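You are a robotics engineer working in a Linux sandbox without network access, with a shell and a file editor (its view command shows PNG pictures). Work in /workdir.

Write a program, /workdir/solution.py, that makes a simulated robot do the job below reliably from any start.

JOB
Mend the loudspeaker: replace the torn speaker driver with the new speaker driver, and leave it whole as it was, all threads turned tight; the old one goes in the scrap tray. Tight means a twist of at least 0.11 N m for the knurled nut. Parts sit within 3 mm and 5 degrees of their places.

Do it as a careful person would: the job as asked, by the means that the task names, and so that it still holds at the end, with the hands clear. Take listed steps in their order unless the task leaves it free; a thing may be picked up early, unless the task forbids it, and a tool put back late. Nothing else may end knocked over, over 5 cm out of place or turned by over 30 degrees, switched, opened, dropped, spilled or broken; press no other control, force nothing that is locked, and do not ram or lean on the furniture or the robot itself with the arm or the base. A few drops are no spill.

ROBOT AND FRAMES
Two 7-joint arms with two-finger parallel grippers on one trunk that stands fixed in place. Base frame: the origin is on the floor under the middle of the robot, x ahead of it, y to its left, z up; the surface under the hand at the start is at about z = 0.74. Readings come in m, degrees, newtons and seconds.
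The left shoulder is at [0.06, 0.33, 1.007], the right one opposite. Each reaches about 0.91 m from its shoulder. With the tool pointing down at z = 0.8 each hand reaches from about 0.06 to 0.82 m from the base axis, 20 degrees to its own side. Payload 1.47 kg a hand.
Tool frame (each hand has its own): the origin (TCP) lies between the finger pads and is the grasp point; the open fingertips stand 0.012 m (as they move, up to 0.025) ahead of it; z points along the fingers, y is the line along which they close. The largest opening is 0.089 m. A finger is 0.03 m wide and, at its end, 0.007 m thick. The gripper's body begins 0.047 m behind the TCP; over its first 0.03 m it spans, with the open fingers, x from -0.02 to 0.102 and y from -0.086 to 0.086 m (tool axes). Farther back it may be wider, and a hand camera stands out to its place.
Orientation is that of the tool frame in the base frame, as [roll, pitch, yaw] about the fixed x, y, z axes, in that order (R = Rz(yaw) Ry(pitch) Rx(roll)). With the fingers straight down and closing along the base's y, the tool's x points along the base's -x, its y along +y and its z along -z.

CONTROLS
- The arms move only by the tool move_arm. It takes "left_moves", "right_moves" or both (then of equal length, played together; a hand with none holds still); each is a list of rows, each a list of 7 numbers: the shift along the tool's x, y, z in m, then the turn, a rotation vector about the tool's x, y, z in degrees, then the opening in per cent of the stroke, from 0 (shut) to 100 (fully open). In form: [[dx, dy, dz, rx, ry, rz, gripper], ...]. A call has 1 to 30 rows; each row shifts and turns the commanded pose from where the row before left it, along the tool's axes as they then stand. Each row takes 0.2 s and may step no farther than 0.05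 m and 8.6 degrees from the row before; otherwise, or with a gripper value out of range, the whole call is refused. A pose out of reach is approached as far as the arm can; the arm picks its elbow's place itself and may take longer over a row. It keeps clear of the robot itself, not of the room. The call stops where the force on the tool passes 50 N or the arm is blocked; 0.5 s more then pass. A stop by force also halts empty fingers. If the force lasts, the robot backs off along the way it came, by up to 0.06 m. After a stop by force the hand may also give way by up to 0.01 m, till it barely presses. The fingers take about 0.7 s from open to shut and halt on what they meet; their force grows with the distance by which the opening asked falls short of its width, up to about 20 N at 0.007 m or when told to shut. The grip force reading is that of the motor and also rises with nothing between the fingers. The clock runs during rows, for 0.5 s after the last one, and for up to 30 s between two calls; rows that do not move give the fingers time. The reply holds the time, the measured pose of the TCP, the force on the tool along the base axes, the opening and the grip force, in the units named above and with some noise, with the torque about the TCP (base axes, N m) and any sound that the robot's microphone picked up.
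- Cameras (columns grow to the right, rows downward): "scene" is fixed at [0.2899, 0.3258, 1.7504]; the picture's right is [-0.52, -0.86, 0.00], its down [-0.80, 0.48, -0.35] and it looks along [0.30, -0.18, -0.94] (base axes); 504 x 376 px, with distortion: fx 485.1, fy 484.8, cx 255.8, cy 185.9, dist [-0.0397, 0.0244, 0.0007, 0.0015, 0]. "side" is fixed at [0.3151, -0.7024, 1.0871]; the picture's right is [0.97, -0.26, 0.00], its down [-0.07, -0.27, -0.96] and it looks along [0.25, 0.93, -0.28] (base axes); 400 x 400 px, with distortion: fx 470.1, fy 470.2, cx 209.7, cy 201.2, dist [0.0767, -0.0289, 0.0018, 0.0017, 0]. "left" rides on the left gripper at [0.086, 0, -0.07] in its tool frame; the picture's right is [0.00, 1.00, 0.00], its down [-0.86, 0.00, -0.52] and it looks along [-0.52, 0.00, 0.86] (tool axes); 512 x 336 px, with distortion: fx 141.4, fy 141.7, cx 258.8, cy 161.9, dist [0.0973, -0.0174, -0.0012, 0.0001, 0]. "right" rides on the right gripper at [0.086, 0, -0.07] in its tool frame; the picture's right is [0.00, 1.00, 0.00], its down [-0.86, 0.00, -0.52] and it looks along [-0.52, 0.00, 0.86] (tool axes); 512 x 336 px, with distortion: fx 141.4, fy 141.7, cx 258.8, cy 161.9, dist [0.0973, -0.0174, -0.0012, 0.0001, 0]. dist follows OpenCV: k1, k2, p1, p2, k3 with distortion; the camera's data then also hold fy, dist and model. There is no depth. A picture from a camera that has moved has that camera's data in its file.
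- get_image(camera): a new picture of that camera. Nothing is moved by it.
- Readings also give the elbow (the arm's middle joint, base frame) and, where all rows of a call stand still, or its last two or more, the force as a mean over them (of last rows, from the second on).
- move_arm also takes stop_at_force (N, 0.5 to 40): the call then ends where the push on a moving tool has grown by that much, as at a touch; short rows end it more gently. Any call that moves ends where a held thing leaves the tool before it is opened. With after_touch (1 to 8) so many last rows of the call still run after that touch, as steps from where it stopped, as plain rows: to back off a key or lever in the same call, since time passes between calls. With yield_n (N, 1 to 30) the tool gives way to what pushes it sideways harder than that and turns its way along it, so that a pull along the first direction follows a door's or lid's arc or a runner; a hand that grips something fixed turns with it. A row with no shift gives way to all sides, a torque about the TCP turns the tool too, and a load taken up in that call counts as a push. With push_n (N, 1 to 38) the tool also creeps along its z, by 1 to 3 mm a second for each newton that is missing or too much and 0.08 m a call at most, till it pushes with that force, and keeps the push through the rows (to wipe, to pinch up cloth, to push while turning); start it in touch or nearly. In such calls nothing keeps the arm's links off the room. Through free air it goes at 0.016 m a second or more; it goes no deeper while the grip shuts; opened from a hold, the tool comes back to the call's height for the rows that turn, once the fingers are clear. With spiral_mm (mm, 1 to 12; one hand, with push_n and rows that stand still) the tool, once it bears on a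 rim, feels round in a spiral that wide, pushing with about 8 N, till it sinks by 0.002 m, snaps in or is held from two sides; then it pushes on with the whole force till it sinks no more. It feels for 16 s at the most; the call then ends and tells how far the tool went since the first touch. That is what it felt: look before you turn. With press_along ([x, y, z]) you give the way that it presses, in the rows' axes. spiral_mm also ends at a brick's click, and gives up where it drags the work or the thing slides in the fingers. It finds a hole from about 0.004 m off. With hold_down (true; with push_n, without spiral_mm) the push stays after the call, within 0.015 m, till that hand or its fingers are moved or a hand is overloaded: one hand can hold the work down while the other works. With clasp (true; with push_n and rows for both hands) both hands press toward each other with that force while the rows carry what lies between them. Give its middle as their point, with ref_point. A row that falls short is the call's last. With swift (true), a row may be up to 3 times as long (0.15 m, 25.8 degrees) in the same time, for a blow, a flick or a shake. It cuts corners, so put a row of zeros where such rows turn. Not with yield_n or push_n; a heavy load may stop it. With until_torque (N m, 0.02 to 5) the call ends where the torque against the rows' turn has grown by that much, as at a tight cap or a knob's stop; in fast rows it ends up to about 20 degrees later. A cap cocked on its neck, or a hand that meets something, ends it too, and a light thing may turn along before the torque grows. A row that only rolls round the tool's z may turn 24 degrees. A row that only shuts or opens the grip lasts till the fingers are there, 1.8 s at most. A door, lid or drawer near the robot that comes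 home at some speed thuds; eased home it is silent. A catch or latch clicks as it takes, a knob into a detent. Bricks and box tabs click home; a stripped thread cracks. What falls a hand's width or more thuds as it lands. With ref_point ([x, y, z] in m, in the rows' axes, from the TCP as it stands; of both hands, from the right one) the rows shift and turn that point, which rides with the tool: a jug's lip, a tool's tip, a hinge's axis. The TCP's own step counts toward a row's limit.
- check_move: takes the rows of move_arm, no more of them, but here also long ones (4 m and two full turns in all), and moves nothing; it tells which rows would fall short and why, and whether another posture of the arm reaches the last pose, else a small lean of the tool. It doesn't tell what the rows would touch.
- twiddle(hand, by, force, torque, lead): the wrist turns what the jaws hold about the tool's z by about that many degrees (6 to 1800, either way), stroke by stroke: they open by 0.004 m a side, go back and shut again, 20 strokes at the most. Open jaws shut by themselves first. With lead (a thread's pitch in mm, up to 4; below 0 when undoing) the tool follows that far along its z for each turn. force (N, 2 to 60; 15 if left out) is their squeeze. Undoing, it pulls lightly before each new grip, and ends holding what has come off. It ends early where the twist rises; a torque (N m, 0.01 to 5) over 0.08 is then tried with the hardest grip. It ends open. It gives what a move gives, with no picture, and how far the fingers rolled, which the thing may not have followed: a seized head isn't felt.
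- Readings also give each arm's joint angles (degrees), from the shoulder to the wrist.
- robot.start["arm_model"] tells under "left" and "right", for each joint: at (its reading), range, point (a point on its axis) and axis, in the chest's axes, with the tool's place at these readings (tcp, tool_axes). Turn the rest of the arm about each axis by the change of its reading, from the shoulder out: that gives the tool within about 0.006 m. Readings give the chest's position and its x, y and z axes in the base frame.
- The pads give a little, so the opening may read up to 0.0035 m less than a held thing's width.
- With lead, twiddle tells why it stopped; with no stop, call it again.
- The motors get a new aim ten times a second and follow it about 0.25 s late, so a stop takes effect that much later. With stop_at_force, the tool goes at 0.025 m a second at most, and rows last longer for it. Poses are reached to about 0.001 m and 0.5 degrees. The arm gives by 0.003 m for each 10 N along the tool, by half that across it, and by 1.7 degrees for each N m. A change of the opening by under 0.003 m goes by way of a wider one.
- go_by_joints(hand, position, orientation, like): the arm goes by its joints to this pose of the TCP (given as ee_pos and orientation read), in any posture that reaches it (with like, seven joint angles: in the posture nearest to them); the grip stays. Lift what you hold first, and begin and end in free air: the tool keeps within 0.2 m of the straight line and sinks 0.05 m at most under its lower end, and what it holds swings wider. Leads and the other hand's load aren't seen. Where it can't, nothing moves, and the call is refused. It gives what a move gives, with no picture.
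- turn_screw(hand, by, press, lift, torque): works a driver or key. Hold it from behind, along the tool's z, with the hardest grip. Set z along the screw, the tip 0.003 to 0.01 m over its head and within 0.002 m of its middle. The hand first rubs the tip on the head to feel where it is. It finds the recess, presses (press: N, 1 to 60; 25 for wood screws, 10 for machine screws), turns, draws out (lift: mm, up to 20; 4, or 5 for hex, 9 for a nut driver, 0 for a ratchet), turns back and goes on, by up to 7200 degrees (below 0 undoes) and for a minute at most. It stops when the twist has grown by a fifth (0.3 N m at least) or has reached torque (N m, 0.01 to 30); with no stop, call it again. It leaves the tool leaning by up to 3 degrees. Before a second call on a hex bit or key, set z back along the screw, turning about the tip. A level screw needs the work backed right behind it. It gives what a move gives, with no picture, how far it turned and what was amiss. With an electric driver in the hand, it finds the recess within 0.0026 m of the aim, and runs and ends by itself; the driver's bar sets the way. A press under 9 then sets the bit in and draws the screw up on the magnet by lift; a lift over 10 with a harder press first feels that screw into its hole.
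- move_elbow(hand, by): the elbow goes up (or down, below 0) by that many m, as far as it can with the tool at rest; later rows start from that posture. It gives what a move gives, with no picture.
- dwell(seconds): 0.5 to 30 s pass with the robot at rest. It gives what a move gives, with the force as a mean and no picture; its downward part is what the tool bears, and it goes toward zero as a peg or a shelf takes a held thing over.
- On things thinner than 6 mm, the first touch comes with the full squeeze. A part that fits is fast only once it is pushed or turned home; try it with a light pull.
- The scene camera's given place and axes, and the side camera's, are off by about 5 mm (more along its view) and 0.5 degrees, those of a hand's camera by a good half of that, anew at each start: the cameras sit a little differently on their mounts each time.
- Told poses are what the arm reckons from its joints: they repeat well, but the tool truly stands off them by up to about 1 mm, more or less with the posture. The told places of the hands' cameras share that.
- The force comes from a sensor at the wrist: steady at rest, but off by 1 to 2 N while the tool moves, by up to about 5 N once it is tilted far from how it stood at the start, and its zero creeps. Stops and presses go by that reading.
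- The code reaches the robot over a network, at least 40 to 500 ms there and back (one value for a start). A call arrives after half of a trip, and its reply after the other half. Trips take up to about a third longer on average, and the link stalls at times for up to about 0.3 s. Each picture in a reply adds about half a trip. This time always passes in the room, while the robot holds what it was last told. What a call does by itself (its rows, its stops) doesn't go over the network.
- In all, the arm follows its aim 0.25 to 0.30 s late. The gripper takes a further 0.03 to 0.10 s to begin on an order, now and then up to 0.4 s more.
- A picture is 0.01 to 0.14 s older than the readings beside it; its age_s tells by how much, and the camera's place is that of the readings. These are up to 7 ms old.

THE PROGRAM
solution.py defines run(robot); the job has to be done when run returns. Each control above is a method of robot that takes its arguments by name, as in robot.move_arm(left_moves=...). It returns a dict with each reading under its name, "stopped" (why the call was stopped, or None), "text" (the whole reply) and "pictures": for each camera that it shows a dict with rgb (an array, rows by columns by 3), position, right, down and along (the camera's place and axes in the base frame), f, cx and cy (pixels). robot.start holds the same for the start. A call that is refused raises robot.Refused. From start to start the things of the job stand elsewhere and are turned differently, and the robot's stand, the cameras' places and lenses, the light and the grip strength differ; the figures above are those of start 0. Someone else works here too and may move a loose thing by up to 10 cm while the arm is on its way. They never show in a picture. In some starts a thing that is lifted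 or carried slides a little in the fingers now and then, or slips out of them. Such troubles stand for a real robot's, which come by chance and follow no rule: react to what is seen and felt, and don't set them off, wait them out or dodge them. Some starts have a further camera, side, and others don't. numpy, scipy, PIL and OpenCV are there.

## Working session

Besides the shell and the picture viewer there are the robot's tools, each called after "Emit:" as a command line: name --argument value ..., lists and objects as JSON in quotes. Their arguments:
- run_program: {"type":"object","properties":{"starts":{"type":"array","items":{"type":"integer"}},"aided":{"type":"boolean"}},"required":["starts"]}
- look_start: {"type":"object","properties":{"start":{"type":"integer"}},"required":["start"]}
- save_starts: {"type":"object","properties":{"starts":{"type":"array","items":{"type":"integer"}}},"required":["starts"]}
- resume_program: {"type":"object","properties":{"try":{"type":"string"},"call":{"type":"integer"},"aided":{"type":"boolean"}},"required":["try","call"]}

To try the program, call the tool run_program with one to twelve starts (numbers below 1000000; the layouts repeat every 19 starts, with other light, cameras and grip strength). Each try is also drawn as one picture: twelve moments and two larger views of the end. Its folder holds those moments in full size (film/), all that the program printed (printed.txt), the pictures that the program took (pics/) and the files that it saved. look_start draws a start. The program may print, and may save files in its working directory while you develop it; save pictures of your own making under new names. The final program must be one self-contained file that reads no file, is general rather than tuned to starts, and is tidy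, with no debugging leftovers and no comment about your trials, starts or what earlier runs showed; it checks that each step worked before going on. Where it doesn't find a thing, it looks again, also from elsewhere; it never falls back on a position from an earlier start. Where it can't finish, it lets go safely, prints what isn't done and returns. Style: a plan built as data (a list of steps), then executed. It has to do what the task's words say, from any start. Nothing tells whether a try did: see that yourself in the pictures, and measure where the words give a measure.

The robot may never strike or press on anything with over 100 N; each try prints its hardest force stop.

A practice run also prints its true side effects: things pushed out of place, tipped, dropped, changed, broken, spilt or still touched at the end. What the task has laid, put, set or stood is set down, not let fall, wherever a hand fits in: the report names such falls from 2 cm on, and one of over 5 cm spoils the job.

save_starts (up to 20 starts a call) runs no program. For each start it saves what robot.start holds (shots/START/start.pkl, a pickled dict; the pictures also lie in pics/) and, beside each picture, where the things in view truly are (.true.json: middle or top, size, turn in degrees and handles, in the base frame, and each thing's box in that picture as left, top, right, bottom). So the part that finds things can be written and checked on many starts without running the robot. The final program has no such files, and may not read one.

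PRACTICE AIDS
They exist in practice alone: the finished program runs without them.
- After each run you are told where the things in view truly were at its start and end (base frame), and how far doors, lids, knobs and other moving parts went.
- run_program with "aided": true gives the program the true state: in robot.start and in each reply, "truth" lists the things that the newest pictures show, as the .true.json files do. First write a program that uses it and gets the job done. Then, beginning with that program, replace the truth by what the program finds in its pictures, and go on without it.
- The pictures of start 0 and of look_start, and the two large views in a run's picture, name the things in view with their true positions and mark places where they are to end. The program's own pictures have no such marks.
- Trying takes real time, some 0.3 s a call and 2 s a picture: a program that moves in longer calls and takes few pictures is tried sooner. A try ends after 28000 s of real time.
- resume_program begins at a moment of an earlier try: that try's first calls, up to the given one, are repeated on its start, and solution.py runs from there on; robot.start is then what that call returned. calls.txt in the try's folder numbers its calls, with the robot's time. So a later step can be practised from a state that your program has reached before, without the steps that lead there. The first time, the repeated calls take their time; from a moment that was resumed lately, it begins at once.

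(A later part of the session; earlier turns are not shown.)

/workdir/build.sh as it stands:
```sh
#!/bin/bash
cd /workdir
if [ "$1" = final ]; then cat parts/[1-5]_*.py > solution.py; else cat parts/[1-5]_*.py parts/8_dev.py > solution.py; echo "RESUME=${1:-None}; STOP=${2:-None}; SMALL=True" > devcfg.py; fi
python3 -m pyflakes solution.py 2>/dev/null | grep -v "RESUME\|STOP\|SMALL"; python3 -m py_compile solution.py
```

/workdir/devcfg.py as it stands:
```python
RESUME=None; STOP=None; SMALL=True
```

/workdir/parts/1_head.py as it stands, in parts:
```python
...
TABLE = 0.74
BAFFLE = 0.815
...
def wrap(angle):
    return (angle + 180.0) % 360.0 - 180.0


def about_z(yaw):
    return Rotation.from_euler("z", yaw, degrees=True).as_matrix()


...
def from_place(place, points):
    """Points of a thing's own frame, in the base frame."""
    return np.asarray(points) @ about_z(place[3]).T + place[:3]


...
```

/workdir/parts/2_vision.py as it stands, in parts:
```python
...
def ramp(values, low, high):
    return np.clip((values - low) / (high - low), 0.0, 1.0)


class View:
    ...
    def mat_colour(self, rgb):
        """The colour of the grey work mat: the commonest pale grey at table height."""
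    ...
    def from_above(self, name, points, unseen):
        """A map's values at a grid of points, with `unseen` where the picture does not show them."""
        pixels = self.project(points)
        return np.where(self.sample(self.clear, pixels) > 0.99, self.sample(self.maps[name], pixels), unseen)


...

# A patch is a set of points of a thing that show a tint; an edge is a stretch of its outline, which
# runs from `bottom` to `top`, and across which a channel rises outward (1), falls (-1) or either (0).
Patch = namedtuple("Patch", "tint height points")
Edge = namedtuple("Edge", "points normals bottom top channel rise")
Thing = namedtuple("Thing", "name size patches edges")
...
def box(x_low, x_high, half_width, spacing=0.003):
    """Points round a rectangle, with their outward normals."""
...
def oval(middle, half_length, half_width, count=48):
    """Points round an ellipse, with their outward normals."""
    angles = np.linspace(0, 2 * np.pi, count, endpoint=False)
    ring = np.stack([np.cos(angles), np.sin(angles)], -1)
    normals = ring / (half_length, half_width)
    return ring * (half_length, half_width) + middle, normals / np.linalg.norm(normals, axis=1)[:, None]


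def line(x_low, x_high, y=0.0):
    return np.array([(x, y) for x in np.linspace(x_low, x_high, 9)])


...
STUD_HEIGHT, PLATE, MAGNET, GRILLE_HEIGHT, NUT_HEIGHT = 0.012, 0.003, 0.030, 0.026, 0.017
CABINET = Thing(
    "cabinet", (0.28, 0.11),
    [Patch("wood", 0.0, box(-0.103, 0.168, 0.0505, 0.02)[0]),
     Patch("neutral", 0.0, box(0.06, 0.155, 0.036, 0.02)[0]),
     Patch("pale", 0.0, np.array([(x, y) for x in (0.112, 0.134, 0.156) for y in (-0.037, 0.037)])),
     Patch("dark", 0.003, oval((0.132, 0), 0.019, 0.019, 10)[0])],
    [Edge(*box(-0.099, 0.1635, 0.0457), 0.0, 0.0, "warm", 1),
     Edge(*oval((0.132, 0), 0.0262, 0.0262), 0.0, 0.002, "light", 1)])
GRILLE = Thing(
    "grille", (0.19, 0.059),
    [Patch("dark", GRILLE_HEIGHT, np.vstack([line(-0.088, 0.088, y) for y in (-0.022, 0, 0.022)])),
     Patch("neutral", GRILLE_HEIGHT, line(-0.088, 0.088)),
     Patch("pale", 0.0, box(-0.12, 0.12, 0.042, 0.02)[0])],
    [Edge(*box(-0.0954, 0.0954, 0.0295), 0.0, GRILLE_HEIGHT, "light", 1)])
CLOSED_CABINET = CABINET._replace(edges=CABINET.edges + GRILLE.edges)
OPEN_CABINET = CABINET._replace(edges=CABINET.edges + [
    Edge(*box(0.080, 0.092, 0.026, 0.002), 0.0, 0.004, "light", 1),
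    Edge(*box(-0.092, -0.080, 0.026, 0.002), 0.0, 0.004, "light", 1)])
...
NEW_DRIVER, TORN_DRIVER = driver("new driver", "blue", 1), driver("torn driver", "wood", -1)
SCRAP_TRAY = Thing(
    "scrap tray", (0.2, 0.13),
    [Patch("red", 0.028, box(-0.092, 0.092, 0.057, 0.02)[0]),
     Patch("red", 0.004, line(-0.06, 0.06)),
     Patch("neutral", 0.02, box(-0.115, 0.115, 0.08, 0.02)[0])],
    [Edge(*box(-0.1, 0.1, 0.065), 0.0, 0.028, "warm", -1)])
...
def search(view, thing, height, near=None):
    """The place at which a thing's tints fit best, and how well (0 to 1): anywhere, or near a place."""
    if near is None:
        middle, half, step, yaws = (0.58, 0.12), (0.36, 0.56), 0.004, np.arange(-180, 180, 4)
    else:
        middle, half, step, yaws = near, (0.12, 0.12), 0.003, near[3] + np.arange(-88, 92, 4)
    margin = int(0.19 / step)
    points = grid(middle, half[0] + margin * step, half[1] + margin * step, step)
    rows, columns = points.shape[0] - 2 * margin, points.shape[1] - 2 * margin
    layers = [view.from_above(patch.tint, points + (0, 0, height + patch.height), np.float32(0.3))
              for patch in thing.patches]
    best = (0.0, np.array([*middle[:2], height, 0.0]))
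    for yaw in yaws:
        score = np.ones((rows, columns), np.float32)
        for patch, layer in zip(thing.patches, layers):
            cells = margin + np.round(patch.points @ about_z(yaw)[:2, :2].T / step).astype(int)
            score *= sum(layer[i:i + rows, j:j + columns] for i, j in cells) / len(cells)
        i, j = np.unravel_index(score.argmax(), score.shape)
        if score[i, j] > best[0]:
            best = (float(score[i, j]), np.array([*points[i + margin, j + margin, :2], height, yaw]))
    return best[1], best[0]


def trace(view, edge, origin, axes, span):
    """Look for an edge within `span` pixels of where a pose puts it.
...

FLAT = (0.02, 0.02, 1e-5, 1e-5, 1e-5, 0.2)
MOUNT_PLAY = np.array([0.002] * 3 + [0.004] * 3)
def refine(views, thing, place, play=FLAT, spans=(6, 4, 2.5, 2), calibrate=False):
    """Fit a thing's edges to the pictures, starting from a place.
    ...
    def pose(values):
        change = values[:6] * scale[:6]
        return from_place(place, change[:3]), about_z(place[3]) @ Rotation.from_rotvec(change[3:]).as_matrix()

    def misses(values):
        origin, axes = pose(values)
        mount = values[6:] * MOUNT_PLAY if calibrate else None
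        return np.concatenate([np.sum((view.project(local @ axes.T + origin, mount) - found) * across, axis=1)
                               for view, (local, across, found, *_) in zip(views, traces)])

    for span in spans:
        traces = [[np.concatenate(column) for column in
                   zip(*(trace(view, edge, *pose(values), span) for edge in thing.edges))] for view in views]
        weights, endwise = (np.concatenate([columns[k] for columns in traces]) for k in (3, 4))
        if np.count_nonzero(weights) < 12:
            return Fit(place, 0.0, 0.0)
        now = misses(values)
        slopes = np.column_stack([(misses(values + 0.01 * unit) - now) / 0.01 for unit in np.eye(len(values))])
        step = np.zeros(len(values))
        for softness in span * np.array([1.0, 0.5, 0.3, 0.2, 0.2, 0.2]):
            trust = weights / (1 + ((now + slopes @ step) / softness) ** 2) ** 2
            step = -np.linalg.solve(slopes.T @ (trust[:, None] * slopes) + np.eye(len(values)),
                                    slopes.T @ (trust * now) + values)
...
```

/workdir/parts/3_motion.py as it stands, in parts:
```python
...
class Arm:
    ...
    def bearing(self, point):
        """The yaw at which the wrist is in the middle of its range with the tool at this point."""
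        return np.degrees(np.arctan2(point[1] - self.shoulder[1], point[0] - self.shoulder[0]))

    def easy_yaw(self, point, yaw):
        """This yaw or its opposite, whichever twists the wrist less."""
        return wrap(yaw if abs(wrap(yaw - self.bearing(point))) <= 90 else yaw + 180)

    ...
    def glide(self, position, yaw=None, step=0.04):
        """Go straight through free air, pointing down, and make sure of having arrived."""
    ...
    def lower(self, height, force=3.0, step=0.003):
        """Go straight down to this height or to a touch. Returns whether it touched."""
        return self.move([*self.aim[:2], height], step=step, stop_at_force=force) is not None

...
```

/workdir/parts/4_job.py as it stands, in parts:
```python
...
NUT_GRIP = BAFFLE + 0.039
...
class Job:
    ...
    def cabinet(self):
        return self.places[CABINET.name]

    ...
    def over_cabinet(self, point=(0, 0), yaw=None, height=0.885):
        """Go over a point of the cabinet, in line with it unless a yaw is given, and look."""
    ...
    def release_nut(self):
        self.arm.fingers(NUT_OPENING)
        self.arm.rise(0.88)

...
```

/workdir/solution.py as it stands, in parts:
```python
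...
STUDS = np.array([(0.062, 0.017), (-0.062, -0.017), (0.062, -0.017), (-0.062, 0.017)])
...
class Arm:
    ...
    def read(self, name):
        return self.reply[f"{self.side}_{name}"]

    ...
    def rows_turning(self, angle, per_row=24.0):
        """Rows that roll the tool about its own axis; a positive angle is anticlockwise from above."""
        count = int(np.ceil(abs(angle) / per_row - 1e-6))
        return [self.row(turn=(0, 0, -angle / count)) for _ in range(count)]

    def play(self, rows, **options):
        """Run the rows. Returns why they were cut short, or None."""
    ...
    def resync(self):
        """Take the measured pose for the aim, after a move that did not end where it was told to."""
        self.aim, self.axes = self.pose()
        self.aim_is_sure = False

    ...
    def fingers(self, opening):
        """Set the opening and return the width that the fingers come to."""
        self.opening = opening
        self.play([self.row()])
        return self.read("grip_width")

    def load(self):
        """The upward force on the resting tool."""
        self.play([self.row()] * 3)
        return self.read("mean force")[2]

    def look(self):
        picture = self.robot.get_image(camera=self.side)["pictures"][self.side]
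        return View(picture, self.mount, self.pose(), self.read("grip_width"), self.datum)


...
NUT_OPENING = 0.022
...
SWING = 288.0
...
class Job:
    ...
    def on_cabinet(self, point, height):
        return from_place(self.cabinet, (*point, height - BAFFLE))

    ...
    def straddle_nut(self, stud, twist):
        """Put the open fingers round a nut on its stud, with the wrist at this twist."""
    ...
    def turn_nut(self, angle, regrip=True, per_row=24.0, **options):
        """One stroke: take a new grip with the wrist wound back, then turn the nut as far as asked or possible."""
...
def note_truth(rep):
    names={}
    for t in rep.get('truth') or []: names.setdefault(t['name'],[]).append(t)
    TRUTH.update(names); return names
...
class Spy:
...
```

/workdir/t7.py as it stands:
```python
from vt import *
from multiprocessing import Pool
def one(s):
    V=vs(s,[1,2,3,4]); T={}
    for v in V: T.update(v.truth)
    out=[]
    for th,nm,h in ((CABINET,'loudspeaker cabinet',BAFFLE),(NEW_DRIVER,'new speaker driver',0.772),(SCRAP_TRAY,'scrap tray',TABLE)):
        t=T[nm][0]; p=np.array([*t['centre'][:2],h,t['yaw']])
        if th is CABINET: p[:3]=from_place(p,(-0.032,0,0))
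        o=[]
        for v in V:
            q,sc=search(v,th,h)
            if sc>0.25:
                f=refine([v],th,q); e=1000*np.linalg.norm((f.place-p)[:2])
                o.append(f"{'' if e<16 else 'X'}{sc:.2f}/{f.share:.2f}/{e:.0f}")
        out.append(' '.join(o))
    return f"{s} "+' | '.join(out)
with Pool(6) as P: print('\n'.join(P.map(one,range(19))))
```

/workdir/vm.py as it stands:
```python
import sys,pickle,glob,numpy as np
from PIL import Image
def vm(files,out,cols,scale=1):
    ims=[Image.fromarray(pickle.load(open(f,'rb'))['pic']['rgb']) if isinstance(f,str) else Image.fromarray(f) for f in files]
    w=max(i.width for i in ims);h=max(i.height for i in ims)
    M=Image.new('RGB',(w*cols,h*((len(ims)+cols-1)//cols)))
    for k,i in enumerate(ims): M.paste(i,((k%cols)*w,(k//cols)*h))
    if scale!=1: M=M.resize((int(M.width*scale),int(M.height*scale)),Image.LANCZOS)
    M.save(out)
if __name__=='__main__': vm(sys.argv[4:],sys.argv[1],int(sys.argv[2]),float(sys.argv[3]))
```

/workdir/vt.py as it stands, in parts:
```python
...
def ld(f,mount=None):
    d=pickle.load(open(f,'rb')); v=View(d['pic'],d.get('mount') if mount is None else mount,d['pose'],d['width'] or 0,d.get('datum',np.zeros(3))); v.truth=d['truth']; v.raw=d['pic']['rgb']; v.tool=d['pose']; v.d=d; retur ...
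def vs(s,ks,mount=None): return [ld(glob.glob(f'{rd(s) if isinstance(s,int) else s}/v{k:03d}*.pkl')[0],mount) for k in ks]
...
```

View /workdir/my/a.png

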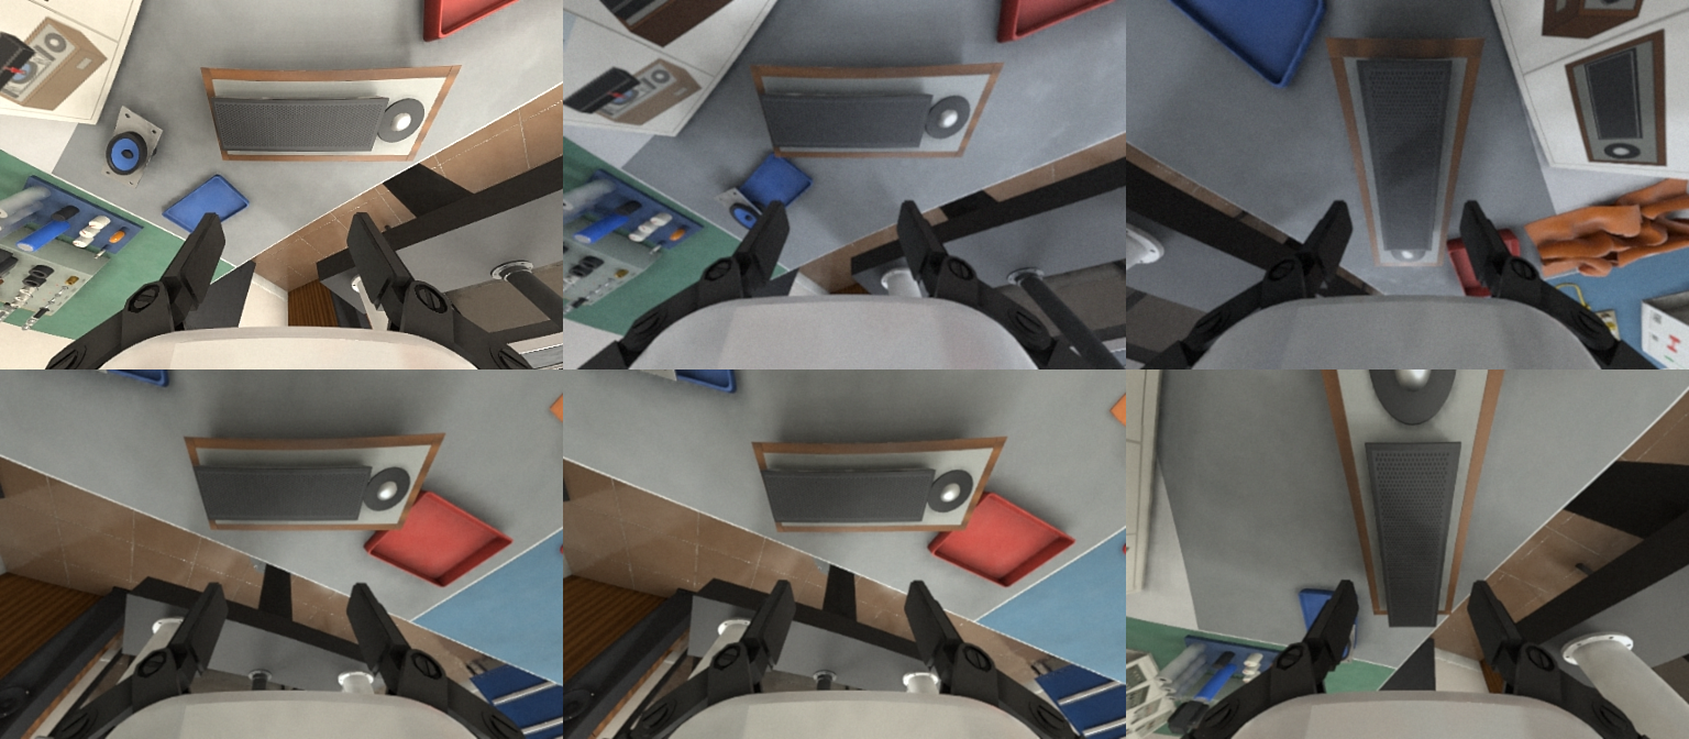

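```bash
cd /workdir && grep -n "=====" runs/020_start10/log.txt | tail -7; cat > exp.sh <<'E'
#!/bin/bash
# exp.sh "('run',step)" file.py
./build.sh "$1"; cat $2 >> solution.py
cat >> solution.py <<'F'

def run(robot):
    note_truth(robot.start); experiment(Job(Spy(robot)))
F
E
chmod +x exp.sh
cat > e1.py <<'E'

def experiment(job):
    arm=job.arm
    def tz(): return arm.read('ft_torque')[2]
    def nutyaw(i):
        arm.look(); p=job.on_cabinet(STUDS[i],0.826)
        n=min(TRUTH['knurled nut'],key=lambda t:np.linalg.norm(t['centre'][:2]-p[:2])); return n['yaw'], n['centre']
    i=3
    job.straddle_nut(STUDS[i],SWING/2); print('zero',[ (arm.load(),tz())[1] for _ in range(4)], nutyaw(i))
    arm.fingers(0.0); out=[]
    for k in range(30):
        arm.play(arm.rows_turning(-3)); out.append(f"{tz():.3f}/{arm.read('grip_width')*1000:.1f}")
    print(*out); print(nutyaw(i))
    for rate in (24,24,12):
        job.turn_nut(-288,per_row=rate); print('fast',rate,tz(),nutyaw(i))
    job.turn_nut(-3); out=[]
    for k in range(20):
        arm.play(arm.rows_turning(-3)); out.append(f"{tz():.3f}/{arm.read('grip_width')*1000:.1f}")
    print(*out); print(nutyaw(i))
    arm.fingers(NUT_OPENING)
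    for tq in (0.12,0.15):
        r=job.robot.twiddle(hand=arm.side,by=360,force=60,torque=tq,lead=1.0); arm.reply=r; arm.resync(); print([l for l in r['text'].split('\n') if not l.startswith(('left_','right_','chest'))],nutyaw(i))
E
./exp.sh "('020_start10',19)" e1.py
```

```text
498:===== 13 put nut 3 on after call 417
523:===== 14 screw nut 3 down after call 439
549:===== 15 put nut 4 on after call 463
574:===== 16 screw nut 4 down after call 485
602:===== 17 turn nut 1 tight after call 511
620:===== 18 turn nut 2 tight after call 527
638:===== 19 turn nut 3 tight after call 543
```

Emit:
resume_program --try "020_start10" --call 543 --aided true

```text
start 10: the program ran to its end; ended at 1146 s after 82 calls; force stops 0; side effects: none; picture: runs/021_start10/film.png
truly, at the start (base frame, m): loudspeaker cabinet middle [0.628, 0.125, 0.783], turned -82.0 degrees; new speaker driver middle [0.486, 0.212, 0.761], turned -86.0 degrees; speaker grille middle [0.623, 0.157, 0.828], turned -82.0 degrees; speaker scrap top [0.574, -0.201, 0.744], turned -113.0 degrees; spares tray middle [0.567, 0.416, 0.747], turned -118.0 degrees; scrap tray middle [0.574, -0.201, 0.754], turned -113.0 degrees
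truly, at the end (base frame, m): loudspeaker cabinet middle [0.622, 0.126, 0.783], turned -81.0 degrees; new speaker driver middle [0.617, 0.157, 0.806], turned -80.0 degrees; knurled nut middle [0.59, 0.216, 0.826], turned 159.0 degrees; knurled nut middle [0.624, 0.221, 0.826], turned 46.0 degrees; knurled nut middle [0.61, 0.093, 0.826], turned -94.0 degrees; knurled nut middle [0.644, 0.099, 0.826], turned -114.0 degrees; speaker grille middle [0.455, -0.003, 0.753], turned -79.0 degrees; torn speaker driver middle [0.577, -0.199, 0.765], turned -114.0 degrees; speaker scrap top [0.574, -0.201, 0.744], turned -113.0 degrees; loudspeaker leaflet middle [0.837, 0.127, 0.873], turned -94.0 degrees; spares tray middle [0.567, 0.416, 0.747], turned -118.0 degrees; pilot bulb middle [0.65, 0.61, 0.765], turned -90.0 degrees; control knob middle [0.695, 0.61, 0.756], turned -40.0 degrees; fuse cap middle [0.747, 0.62, 0.761], turned -90.0 degrees; screening can middle [0.8, 0.607, 0.778], turned -90.0 degrees; scrap tray middle [0.574, -0.201, 0.754], turned -113.0 degrees
zero [-0.01, -0.01, -0.01, -0.02] (82.0, [0.625, 0.221, 0.826])
0.010/14.1 0.020/14.1 0.040/14.1 0.030/14.1 0.040/14.1 0.050/14.1 0.040/14.1 0.010/14.1 -0.040/14.1 -0.020/14.1 -0.020/13.6 -0.050/13.6 -0.050/13.1 -0.010/13.1 0.030/12.8 0.040/13.1 0.080/13.1 0.060/13.1 0.070/13.1 0.090/13.1 0.080/13.6 0.090/13.6 0.060/13.6 0.090/14.1 0.070/14.1 0.050/14.1 0.040/14.1 0.040/14.1 0.010/14.1 -0.010/13.6
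(53.0, [0.624, 0.221, 0.826])
fast 24 0.1 (52.0, [0.624, 0.221, 0.826])
fast 24 0.11 (51.0, [0.624, 0.221, 0.826])
fast 12 0.09 (50.0, [0.624, 0.221, 0.826])
-0.040/13.6 -0.050/13.1 -0.060/13.1 0.030/12.8 0.110/13.1 0.140/13.1 0.140/13.6 0.090/13.6 0.100/13.6 0.070/14.1 0.050/14.1 0.030/14.1 0.050/14.1 0.010/14.1 -0.010/13.6 -0.020/13.6 -0.020/13.6 -0.040/13.1 0.000/13.1 0.060/13.1
(49.0, [0.624, 0.221, 0.826])
['time: 1114.9', 'fingers rolled: 44.0', 'strokes: 2', 'stopped: the twist at the wrist rose to the torque asked for'] (48.0, [0.624, 0.221, 0.826])
['time: 1146.2', 'fingers rolled: 360.0', 'strokes: 5'] (46.0, [0.624, 0.221, 0.826])
```

```bash
cd /workdir && cat > e1.py <<'E'

def experiment(job):
    arm=job.arm
    def tz(): return arm.read('ft_torque')[2]
    def nutyaw(i):
        job.robot.get_image(camera=arm.side); p=job.on_cabinet(STUDS[i],0.826)
        n=min(TRUTH['knurled nut'],key=lambda t:np.linalg.norm(t['centre'][:2]-p[:2])); return int(n['yaw'])
    for i,z in ((3,0.854),(2,0.848)):
        p=job.on_cabinet(STUDS[i],z); b=arm.bearing(p)
        d=np.degrees(np.arctan2(0.008*np.sign(STUDS[i][1]),0.022*np.sign(STUDS[i][0])))+job.cabinet[3]+90
        yaw=arm.easy_yaw(p,d)+22
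        job.straddle_nut(STUDS[i],wrap(yaw-b)); arm.fingers(0.019); arm.lower(z); print('nut',i,'z',arm.pose()[0][2],'zero',[ (arm.load(),tz())[1] for _ in range(4)], nutyaw(i))
        for rep in range(6):
            arm.fingers(0.0); out=[f"{tz():.2f}"]
            for k in range(15 if rep<3 else 8):
                arm.play(arm.rows_turning(-3 if rep<3 else -6)); out.append(f"{tz()*100:.0f}/{arm.read('grip_width')*1e4-120:.0f}"+(f"[{nutyaw(i)}]" if rep<2 else ''))
            print(*out, nutyaw(i), arm.read('contact_force'))
            arm.fingers(0.019); arm.play(arm.rows_turning(45 if rep<3 else 48))
        job.release_nut()
E
./exp.sh "('020_start10',19)" e1.py
```

```text
(no output)
```

Emit:
resume_program --try "020_start10" --call 543 --aided true

```text
start 10: the program ran to its end; ended at 1220 s after 282 calls; force stops 0; side effects: none; picture: runs/022_start10/film.png
truly, at the start (base frame, m): loudspeaker cabinet middle [0.628, 0.125, 0.783], turned -82.0 degrees; new speaker driver middle [0.486, 0.212, 0.761], turned -86.0 degrees; speaker grille middle [0.623, 0.157, 0.828], turned -82.0 degrees; speaker scrap top [0.574, -0.201, 0.744], turned -113.0 degrees; spares tray middle [0.567, 0.416, 0.747], turned -118.0 degrees; scrap tray middle [0.574, -0.201, 0.754], turned -113.0 degrees
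truly, at the end (base frame, m): loudspeaker cabinet middle [0.623, 0.125, 0.783], turned -81.0 degrees; new speaker driver middle [0.618, 0.156, 0.806], turned -81.0 degrees; knurled nut middle [0.591, 0.215, 0.826], turned 159.0 degrees; knurled nut middle [0.625, 0.221, 0.826], turned 50.0 degrees; knurled nut middle [0.611, 0.093, 0.826], turned -117.0 degrees; knurled nut middle [0.644, 0.098, 0.826], turned -114.0 degrees; speaker grille middle [0.455, -0.003, 0.753], turned -79.0 degrees; torn speaker driver middle [0.577, -0.199, 0.765], turned -114.0 degrees; speaker scrap top [0.574, -0.201, 0.744], turned -113.0 degrees; loudspeaker leaflet middle [0.837, 0.127, 0.873], turned -94.0 degrees; scrap tray middle [0.574, -0.201, 0.754], turned -113.0 degrees; spares tray middle [0.567, 0.416, 0.747], turned -118.0 degrees; screen cloth middle [0.859, -0.222, 0.753], its own corners [[0.741, -0.326, 0.741], [0.952, -0.326, 0.741], [0.969, -0.129, 0.744], [0.751, -0.124, 0.742]], 43% lying open
nut 3 z 0.8542 zero [-0.01, -0.02, -0.01, -0.02] 82
0.02 3/11[78] 3/11[75] 4/11[72] 5/11[70] 5/11[67] 7/11[64] 6/11[61] 13/11[59] 9/11[57] 10/16[56] 6/16[56] 7/16[56] 5/21[56] 7/21[56] 3/21[55] 55 [0.9, 4.3, -0.1]
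0.01 4/21[55] 3/21[55] 1/21[55] -1/16[55] -3/16[55] -10/11[55] -2/11[55] 5/8[55] 7/11[55] 11/11[55] 10/16[54] 7/16[54] 8/21[54] 4/21[54] 4/21[54] 54 [-0.6, 4.9, 0.5]
0.00 2/21 4/21 -3/21 1/16 -2/16 -3/16 -3/11 1/11 6/11 9/11 8/16 6/16 8/16 9/21 6/21 52 [1.5, 4.3, -0.1]
0.02 4/21 1/21 -3/16 -2/11 9/11 7/16 3/21 6/21 51 [1.7, 4.4, 0.1]
0.02 5/21 -2/21 -2/16 -2/11 8/11 12/16 7/16 5/21 51 [0.4, 3.8, 0.6]
0.02 5/21 2/21 -1/16 -7/11 9/11 7/16 10/16 7/21 50 [1.6, 4.2, 0.0]
nut 2 z 0.8479 zero [-0.03, -0.02, -0.01, -0.01] -95
0.02 4/16[-98] 8/16[-100] 5/16[-103] 7/16[-106] 9/16[-107] 7/16[-107] 6/21[-107] 6/21[-107] 3/21[-107] 4/21[-108] 2/21[-108] 3/21[-108] -1/16[-108] -2/16[-108] -6/16[-108] -108 [1.4, 3.5, 0.0]
-0.04 -6/11[-107] 4/8[-107] 5/11[-108] 10/11[-109] 12/11[-112] 6/16[-112] 7/16[-112] 8/16[-112] 5/21[-113] 5/21[-113] 4/21[-113] 4/21[-113] 1/21[-113] -2/21[-113] -1/16[-113] -113 [0.6, 3.6, 0.4]
-0.04 -4/16 -5/11 -4/11 6/8 8/11 9/11 7/16 6/16 8/16 2/21 5/21 2/21 2/21 3/21 1/16 -114 [0.8, 3.2, 0.5]
-0.01 -7/16 2/11 11/11 7/16 6/21 4/21 2/21 -3/16 -115 [0.7, 3.9, 0.4]
-0.05 -7/16 1/11 10/11 11/16 6/21 1/21 1/21 0/16 -116 [0.7, 3.0, 0.2]
-0.01 -2/16 -2/11 9/11 10/16 7/21 1/21 3/21 -1/16 -117 [0.1, 3.1, 0.2]
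```

```bash
cd /workdir && grep -h "fingers<get_bearings" runs/0{16,20}_*/log.txt | grep "w 0.0 " | awk '{print $NF}' | tr '\n' ' '; cat > e1.py <<'E'

def experiment(job):
    arm=job.arm
    def tz(): return arm.read('ft_torque')[2]
    def nutyaw(i):
        job.robot.get_image(camera=arm.side); p=job.on_cabinet(STUDS[i],0.826)
        n=min(TRUTH['knurled nut'],key=lambda t:np.linalg.norm(t['centre'][:2]-p[:2])); return int(n['yaw'])
    i=3
    job.straddle_nut(STUDS[i],SWING/2)
    def loosen():
        out=[]
        for k in range(8):
            job.turn_nut(50,per_row=8); out.append(nutyaw(i))
            if out[-1]>75 or out[-1]<-90: break
        print('  loosened',out)
    for rate,ang in ((24,288),(8,135),(2,60),(1,30)):
        out=[]
        for k in range(8):
            job.turn_nut(-ang,per_row=rate); out.append(nutyaw(i))
        print('rate',rate,out); loosen()
    for tq in (0.11,0.12,0.13,0.14,0.13,0.12):
        arm.fingers(NUT_OPENING); job.over_cabinet(STUDS[i],arm.bearing(arm.aim)); arm.glide(job.on_cabinet(STUDS[i],0.87)); arm.lower(NUT_GRIP)
        r=job.robot.twiddle(hand=arm.side,by=360,force=60,torque=tq); arm.reply=r; arm.resync(); print(tq,[l[:30] for l in r['text'].split('\n') if not l.startswith(('left_','right_','chest'))],nutyaw(i))
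E
./exp.sh "('020_start10',19)" e1.py
```

```text
23.0 10.2 17.7 22.4 
```

Emit:
resume_program --try "020_start10" --call 543 --aided true

```text
start 10: the program crashed; ended at 1521 s after 216 calls; force stops 0; side effects: none; picture: runs/023_start10/film.png
truly, at the start (base frame, m): loudspeaker cabinet middle [0.628, 0.125, 0.783], turned -82.0 degrees; new speaker driver middle [0.486, 0.212, 0.761], turned -86.0 degrees; speaker grille middle [0.623, 0.157, 0.828], turned -82.0 degrees; speaker scrap top [0.574, -0.201, 0.744], turned -113.0 degrees; spares tray middle [0.567, 0.416, 0.747], turned -118.0 degrees; scrap tray middle [0.574, -0.201, 0.754], turned -113.0 degrees
truly, at the end (base frame, m): loudspeaker cabinet middle [0.621, 0.127, 0.783], turned -80.0 degrees; new speaker driver middle [0.616, 0.158, 0.806], turned -80.0 degrees; knurled nut middle [0.588, 0.217, 0.826], turned 160.0 degrees; knurled nut middle [0.622, 0.223, 0.826], turned 51.0 degrees; knurled nut middle [0.609, 0.095, 0.826], turned -94.0 degrees; knurled nut middle [0.643, 0.101, 0.826], turned -113.0 degrees; speaker grille middle [0.455, -0.003, 0.753], turned -79.0 degrees; torn speaker driver middle [0.577, -0.199, 0.765], turned -114.0 degrees; speaker scrap top [0.574, -0.201, 0.744], turned -113.0 degrees; loudspeaker leaflet middle [0.837, 0.127, 0.873], turned -94.0 degrees; spares tray middle [0.567, 0.416, 0.747], turned -118.0 degrees; pilot bulb middle [0.65, 0.61, 0.765], turned -90.0 degrees; control knob middle [0.695, 0.61, 0.756], turned -40.0 degrees; fuse cap middle [0.747, 0.62, 0.761], turned -90.0 degrees; screening can middle [0.8, 0.607, 0.778], turned -90.0 degrees
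rate 24 [52, 51, 51, 50, 50, 49, 49, 48]
  loosened [49, 49, 50, 51, 95]
rate 8 [54, 53, 53, 52, 51, 51, 50, 49]
  loosened [50, 51, 51, 53, 95]
rate 2 [56, 54, 53, 52, 51, 51, 50, 49]
  loosened [50, 50, 51, 52, 95]
rate 1 [81, 65, 54, 53, 52, 51, 50, 49]
  loosened [49, 50, 50, 51, 51, 52, 53, 96]
0.11 ['time: 1434.2', 'fingers rolled: 51.0', 'strokes: 2', 'stopped: the twist at the wris'] 62
0.12 ['time: 1455.3', 'fingers rolled: 44.0', 'strokes: 2', 'stopped: the twist at the wris'] 54
0.13 ['time: 1475.8', 'fingers rolled: 2.0', 'strokes: 2', 'stopped: the twist at the wris'] 54
0.14 ['time: 1515.8', 'fingers rolled: 360.0', 'strokes: 4'] 51
Traceback (most recent call last):
  File "solution.py", line 1194, in run
    note_truth(robot.start); experiment(Job(Spy(robot)))
                             ~~~~~~~~~~^^^^^^^^^^^^^^^^^
  File "solution.py", line 1190, in experiment
    arm.fingers(NUT_OPENING); job.over_cabinet(STUDS[i],arm.bearing(arm.aim)); arm.glide(job.on_cabinet(STUDS[i],0.87)); arm.lower(NUT_GRIP)
                              ~~~~~~~~~~~~~~~~^^^^^^^^^^^^^^^^^^^^^^^^^^^^^^^
  File "solution.py", line 693, in over_cabinet
    arm.hover(target, height, arm.easy_yaw(target, self.cabinet[3]) if yaw is None else yaw)
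    ~~~~~~~~~^^^^^^^^^^^^^^^^^^^^^^^^^^^^^^^^^^^^^^^^^^^^^^^^^^^^^^^^^^^^^^^^^^^^^^^^^^^^^^^
  File "solution.py", line 539, in hover
    self.glide(position, yaw)
    ~~~~~~~~~~^^^^^^^^^^^^^^^
  File "solution.py", line 508, in glide
    raise Setback(f"the {self.side} hand cannot get to {np.round(position, 3)}")
<run_path>.Setback: the left hand cannot get to [0.621 0.221 0.885]
```

```bash
cd /workdir && grep -h "fingers<get_bearings\|glide<get_bear" runs/020_start0/log.txt | cut -c1-150; cat > t6.py <<'E'
from vt import *
ims=[]
for s,k in ((3,5),(0,11)):
    v=vs(f'runs/020_start{s}',[k])[0]
    t=v.truth['loudspeaker cabinet'][0]; p=np.array([*t['centre'][:2],BAFFLE,t['yaw']]); p[:3]=from_place(p,(-0.032,0,0))
    rgb=v.raw+4.0; mc=v.mat_colour(rgb.astype(np.float32)); print(mc)
    ims.append(np.clip(rgb/mc*128,0,255).astype(np.uint8)); ims.append((np.dstack([v.maps['wood'],v.maps['pale'],v.maps['dark']])*255).astype(np.uint8)); ims.append((np.dstack([v.maps['neutral']]*3)*255).astype(np.uint8))
    print([round(float(v.from_above(q.tint,from_place(p,np.c_[q.points,np.full(len(q.points),q.height)])[None],0.3).mean()),2) for q in CABINET.patches])
vm(ims,'my/a.png',3,1)
E
python3 t6.py
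```

```text
16 32.3 l fingers<get_bearings<action  [0.5759, 0.2005, 0.9645] [179.8, 0.0, -34.0] F [-0.03, 0.13, -0.21] w 0.0 10.2  
17 33.8 l glide<get_bearings<action  [0.6111, 0.1862, 0.8768] [179.7, 0.1, -34.0] F [-0.2, 0.2, -0.4] w 0.0 10.9  
20 39.5 l fingers<get_bearings<action  [0.6115, 0.1852, 0.91] [179.8, 0.0, -34.1] F [0.1, 0.05, -0.18] w 0.0888 0.0  
[168.17 165.88 157.71]
[0.82, 1.0, 1.0, 0.37]
[100.03 104.49 109.9 ]
[0.68, 1.0, 1.0, 0.0]
```

View /workdir/my/a.png

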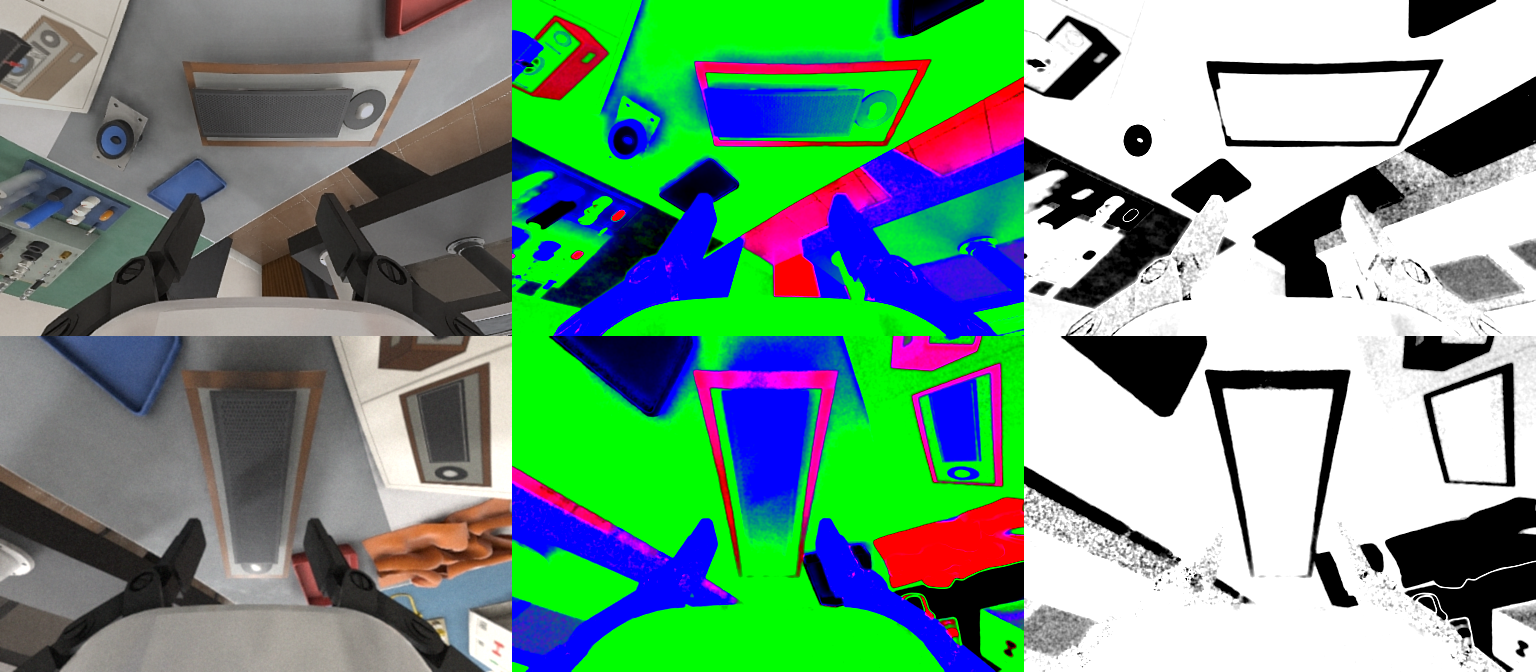

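```bash
cd /workdir && python3 - <<'E'
s=open('parts/2_vision.py').read()
s=s.replace('''# A patch is a set of points of a thing that show a tint; an edge is a stretch of its outline, which
# runs from `bottom` to `top`, and across which a channel rises outward (1), falls (-1) or either (0).
Patch = namedtuple("Patch", "tint height points")
''','''# A patch is a set of points of a thing that show a tint, or that are darker than those `beside` them.
# An edge is a stretch of its outline, which runs from `bottom` to `top`, and across which a channel
# rises outward (1), falls (-1) or does either (0).
Patch = namedtuple("Patch", "tint height points beside", defaults=[None])
''')
a=s.index('    [Patch("wood", 0.0, box(-0.103'); b=s.index('    [Edge(*box(-0.099')
s=s[:a]+'''    [Patch("wood", 0.0, np.vstack([line(-0.09, 0.16, y) for y in (-0.0505, 0.0505)])),
     Patch("wood", 0.0, np.array([(x, y) for x in (-0.1035, 0.168) for y in (-0.04, -0.02, 0.02, 0.04)])),
     Patch("neutral", 0.0, box(-0.09, 0.156, 0.038, 0.02)[0]),
     Patch("light", 0.002, oval((0.132, 0), 0.019, 0.019, 10)[0],
           np.array([(0.133, 0), (0.156, -0.023), (0.156, 0.023), (0.109, -0.025), (0.109, 0.025)]))],
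'''+s[b:]
a=s.index('    [Patch("dark", GRILLE_HEIGHT'); b=s.index('    [Edge(*box(-0.0954')
s=s[:a]+'''    [Patch("neutral", GRILLE_HEIGHT, np.vstack([line(-0.09, 0.09, y) for y in (-0.022, 0.022)])),
     *[Patch("light", GRILLE_HEIGHT, line(-0.08, 0.08, 0.021 * y), line(-0.08, 0.08, 0.042 * y)) for y in (-1, 1)],
     Patch("light", GRILLE_HEIGHT, np.array([(x, y) for x in (-0.089, 0.089) for y in (-0.02, 0, 0.02)]),
           np.array([(x, y) for x in (-0.106, 0.106) for y in (-0.02, 0, 0.02)]))],
'''+s[b:]
a=s.index("    best = (0.0, np.array([*middle[:2], height, 0.0]))"); b=s.index("        i, j = np.unravel_index(score.argmax()")
s=s[:a]+'''
    def mean(layer, spots, yaw):
        cells = margin + np.round(spots @ about_z(yaw)[:2, :2].T / step).astype(int)
        return sum(layer[i:i + rows, j:j + columns] for i, j in cells) / len(cells)

    best = (0.0, np.array([*middle[:2], height, 0.0]))
    for yaw in yaws:
        score = np.ones((rows, columns), np.float32)
        for patch, layer in zip(thing.patches, layers):
            value = mean(layer, patch.points, yaw)
            score *= value if patch.beside is None else ramp(mean(layer, patch.beside, yaw) / value, 0.9, 1.35)
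'''+s[b:]
s=s.replace('''    origin, axes = pose(values)
    good = (weights > 0) & (np.abs(misses(values)) < 0.8)
''','''    origin, axes = pose(values)
    traces, weights, endwise = gather(CHK[0])
    good = (weights > CHK[1]) & (np.abs(misses(values)) < CHK[2])
''')
s=s.replace('''    for span in spans:
        traces = [[np.concatenate(column) for column in
                   zip(*(trace(view, edge, *pose(values), span) for edge in thing.edges))] for view in views]
        weights, endwise = (np.concatenate([columns[k] for columns in traces]) for k in (3, 4))
''','''    def gather(span):
        traces = [[np.concatenate(column) for column in
                   zip(*(trace(view, edge, *pose(values), span) for edge in thing.edges))] for view in views]
        return traces, *(np.concatenate([columns[k] for columns in traces]) for k in (3, 4))

    for span in spans:
        traces, weights, _ = gather(span)
''')
s=s.replace("FLAT = (","CHK = [2, 0, 0.8]\nFLAT = (")
open('parts/2_vision.py','w').write(s)
E
cat > t8.py <<'E'
from vt import *
from multiprocessing import Pool
def truthplace(v,nm):
    t=v.truth[nm][0]; p=np.array([*t['centre'][:2],0,t['yaw']])
    if 'cabinet' in nm: p[2]=BAFFLE; p[:3]=from_place(p,(-0.032,0,0))
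    elif 'grille' in nm: p[2]=t['centre'][2]-0.013
    elif 'driver' in nm: p[2]=t['centre'][2]+0.009
    else: p[2]=TABLE
    return p
VAR=[(2,0,0.8),(4,0,0.8),(4,0.3,0.8),(3,0.3,0.7),(5,0.2,0.8)]
def one(f):
    v=ld(f); out=[]
    if v.tool is None or v.tool[0][2]>1.0: return out
    for nm,th in (('loudspeaker cabinet',None),('speaker grille',GRILLE),('new speaker driver',NEW_DRIVER),('torn speaker driver',TORN_DRIVER),('scrap tray',SCRAP_TRAY)):
        if nm not in v.truth: continue
        p=truthplace(v,nm)
        if np.linalg.norm(p[:2]-v.tool[0][:2])>0.075 or 0.045<v.d['width']<0.06: continue
        g=truthplace(v,'speaker grille'); c=truthplace(v,'loudspeaker cabinet'); closed=np.linalg.norm(g[:3]-c[:3])<0.01
        if th is TORN_DRIVER and closed: continue
        if th is None: th=CLOSED_CABINET if closed else OPEN_CABINET; nm='closed' if closed else 'open'
        elif th is GRILLE: nm='grille on' if closed else 'grille off'
        r=refine([v],th,p).place
        for off in (0,-0.03,-0.015,0.015,0.03):
            q=r.copy(); q[:3]=from_place(r,(off,0,0)); q=refine([v],th,q).place
            if off and np.linalg.norm(q[:2]-r[:2])<0.005: continue
            sh=[]
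            for var in VAR: CHK[:]=var; sh.append(refine([v],th,q,spans=(2,)).share)
            out.append((nm,off!=0,f,sh))
    return out
if __name__=='__main__':
    F=sorted(glob.glob('runs/01[6-8]_*/v*.pkl')+glob.glob('runs/020_*/v*.pkl')+glob.glob('runs/01[45]_*/v009*.pkl')+glob.glob('runs/01[45]_*/v01*.pkl')+glob.glob('runs/019_*/v005*.pkl'))
    with Pool(2) as P: R=sum(P.map(one,F),[])
    for nm in sorted({r[0] for r in R}):
        a=np.array([r[3] for r in R if r[0]==nm and not r[1]]); b=np.array([r[3] for r in R if r[0]==nm and r[1]])
        print(nm,len(a),'right min',a.min(0),'p10',np.percentile(a,10,axis=0),'| wrong max',b.max(0),'p90',np.percentile(b,90,axis=0))
E
time python3 t8.py; python3 t7.py
```

```text
closed 78 right min [0.26 0.24 0.17 0.18 0.22] p10 [0.33 0.31 0.3  0.28 0.3 ] | wrong max [0.51 0.5  0.42 0.4  0.47] p90 [0.29 0.27 0.2  0.21 0.23]
grille off 2 right min [0.97 0.97 0.79 0.79 0.82] p10 [0.97 0.97 0.81 0.81 0.84] | wrong max [0.46 0.45 0.21 0.21 0.28] p90 [0.46 0.44 0.11 0.11 0.25]
grille on 78 right min [0.13 0.13 0.13 0.08 0.13] p10 [0.45 0.43 0.31 0.25 0.33] | wrong max [0.65 0.62 0.58 0.58 0.58] p90 [0.49 0.46 0.28 0.3  0.35]
new speaker driver 75 right min [0.16 0.16 0.16 0.16 0.16] p10 [0.42 0.42 0.42 0.39 0.42] | wrong max [0.61 0.6  0.57 0.5  0.58] p90 [0.4  0.35 0.35 0.35 0.33]
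open 53 right min [0.43 0.43 0.43 0.43 0.43] p10 [0.65 0.61 0.61 0.63 0.6 ] | wrong max [0.38 0.35 0.31 0.31 0.31] p90 [0.27 0.24 0.22 0.21 0.22]
scrap tray 4 right min [0.49 0.49 0.49 0.48 0.49] p10 [0.5  0.5  0.5  0.49 0.5 ] | wrong max [0.48 0.45 0.09 0.05 0.12] p90 [0.25 0.22 0.04 0.03 0.1 ]
torn speaker driver 26 right min [0.46 0.35 0.35 0.35 0.35] p10 [0.5  0.49 0.49 0.49 0.49] | wrong max [0.49 0.44 0.43 0.45 0.41] p90 [0.41 0.37 0.35 0.36 0.35]
0 0.58/0.84/4 0.93/0.64/5 | 0.75/0.75/7 0.92/0.75/5 0.96/0.93/3 | 0.98/0.49/7 X0.28/0.54/52 1.00/0.47/9
1 0.32/0.64/2 0.88/0.64/3 | 0.72/0.79/4 0.91/0.81/4 0.84/0.86/4 | 0.92/0.92/4 X0.25/0.27/47 0.92/0.55/6
2 0.63/0.76/3 0.78/0.98/12 | 0.80/0.78/3 0.96/0.86/3 0.94/0.75/12 | 1.00/0.50/3 1.00/0.61/13
3 0.54/0.82/1 0.80/0.82/13 | X0.33/0.25/206 0.96/0.80/3 0.96/0.89/8 | 0.83/0.37/5 0.41/0.92/2 X0.97/0.48/17
4 0.58/0.64/5 0.93/0.66/1 | 0.58/0.68/9 0.92/0.72/5 0.94/0.83/6 | 0.91/0.96/3 0.32/0.56/2 1.00/0.87/5
5 0.43/0.82/1 0.70/0.82/9 | 0.57/0.80/0 0.95/0.89/1 0.94/0.94/9 | 0.75/0.57/1 0.60/0.95/1 1.00/0.46/7
6 0.61/0.57/3 0.94/0.99/12 | 0.45/0.76/3 0.91/0.76/1 0.96/0.95/12 | 0.94/0.48/5 X0.28/0.06/47 X1.00/0.70/16
7 0.36/0.70/4 0.75/0.64/6 | 0.94/0.79/3 0.96/0.91/7 | 0.41/0.67/0 0.64/0.50/2 1.00/0.50/9
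8 0.36/0.72/0 0.96/0.99/9 | 0.58/0.78/6 0.82/0.78/4 0.96/0.91/8 | 0.50/0.47/1 0.64/0.91/1 0.97/0.49/10
9 0.62/0.76/7 0.79/0.78/10 | 0.54/0.72/10 0.93/0.88/9 0.94/0.86/9 | 1.00/0.50/2 1.00/0.92/14
10 0.49/0.79/5 0.98/0.53/6 | 0.91/0.67/5 X0.34/0.10/263 0.76/0.71/8 | 1.00/0.75/2 1.00/0.47/4
11 0.58/0.65/3 0.89/0.64/8 | 0.65/0.81/5 0.96/0.83/4 0.98/0.85/3 | 1.00/0.48/4 1.00/0.48/5
12 0.54/0.64/3 0.74/0.78/11 | 0.72/0.69/2 0.97/0.75/1 0.94/0.84/12 | 1.00/0.90/3 1.00/0.99/10
13 0.56/0.88/0 0.85/0.87/10 | 0.61/0.70/1 0.91/0.85/1 0.95/0.94/10 | 0.89/0.94/1 0.93/0.49/13
14 0.44/0.64/3 0.51/0.79/10 | X0.32/0.26/175 0.94/0.86/5 0.89/0.78/16 | 1.00/0.49/1 1.00/0.82/5
15 0.44/0.71/2 0.91/0.99/8 | 0.46/0.83/3 0.93/0.84/1 0.94/0.91/8 | 0.99/0.65/6 X0.29/0.00/43 1.00/0.99/10
16 0.66/0.77/2 0.85/0.64/9 | X0.37/0.21/198 0.98/0.88/1 0.94/0.72/11 | 1.00/0.97/4 1.00/0.50/8
17 0.62/0.74/1 0.85/0.99/8 | X0.30/0.15/24 0.99/0.83/2 0.96/0.88/5 | 0.86/0.49/7 0.35/0.80/2 1.00/0.98/7
18 0.69/0.72/0 0.70/0.78/6 | 0.75/0.83/3 0.54/0.90/2 0.96/0.88/8 | 1.00/0.48/2 1.00/0.94/10
real	0m40.159s
user	1m14.654s
sys	0m1.566s
```

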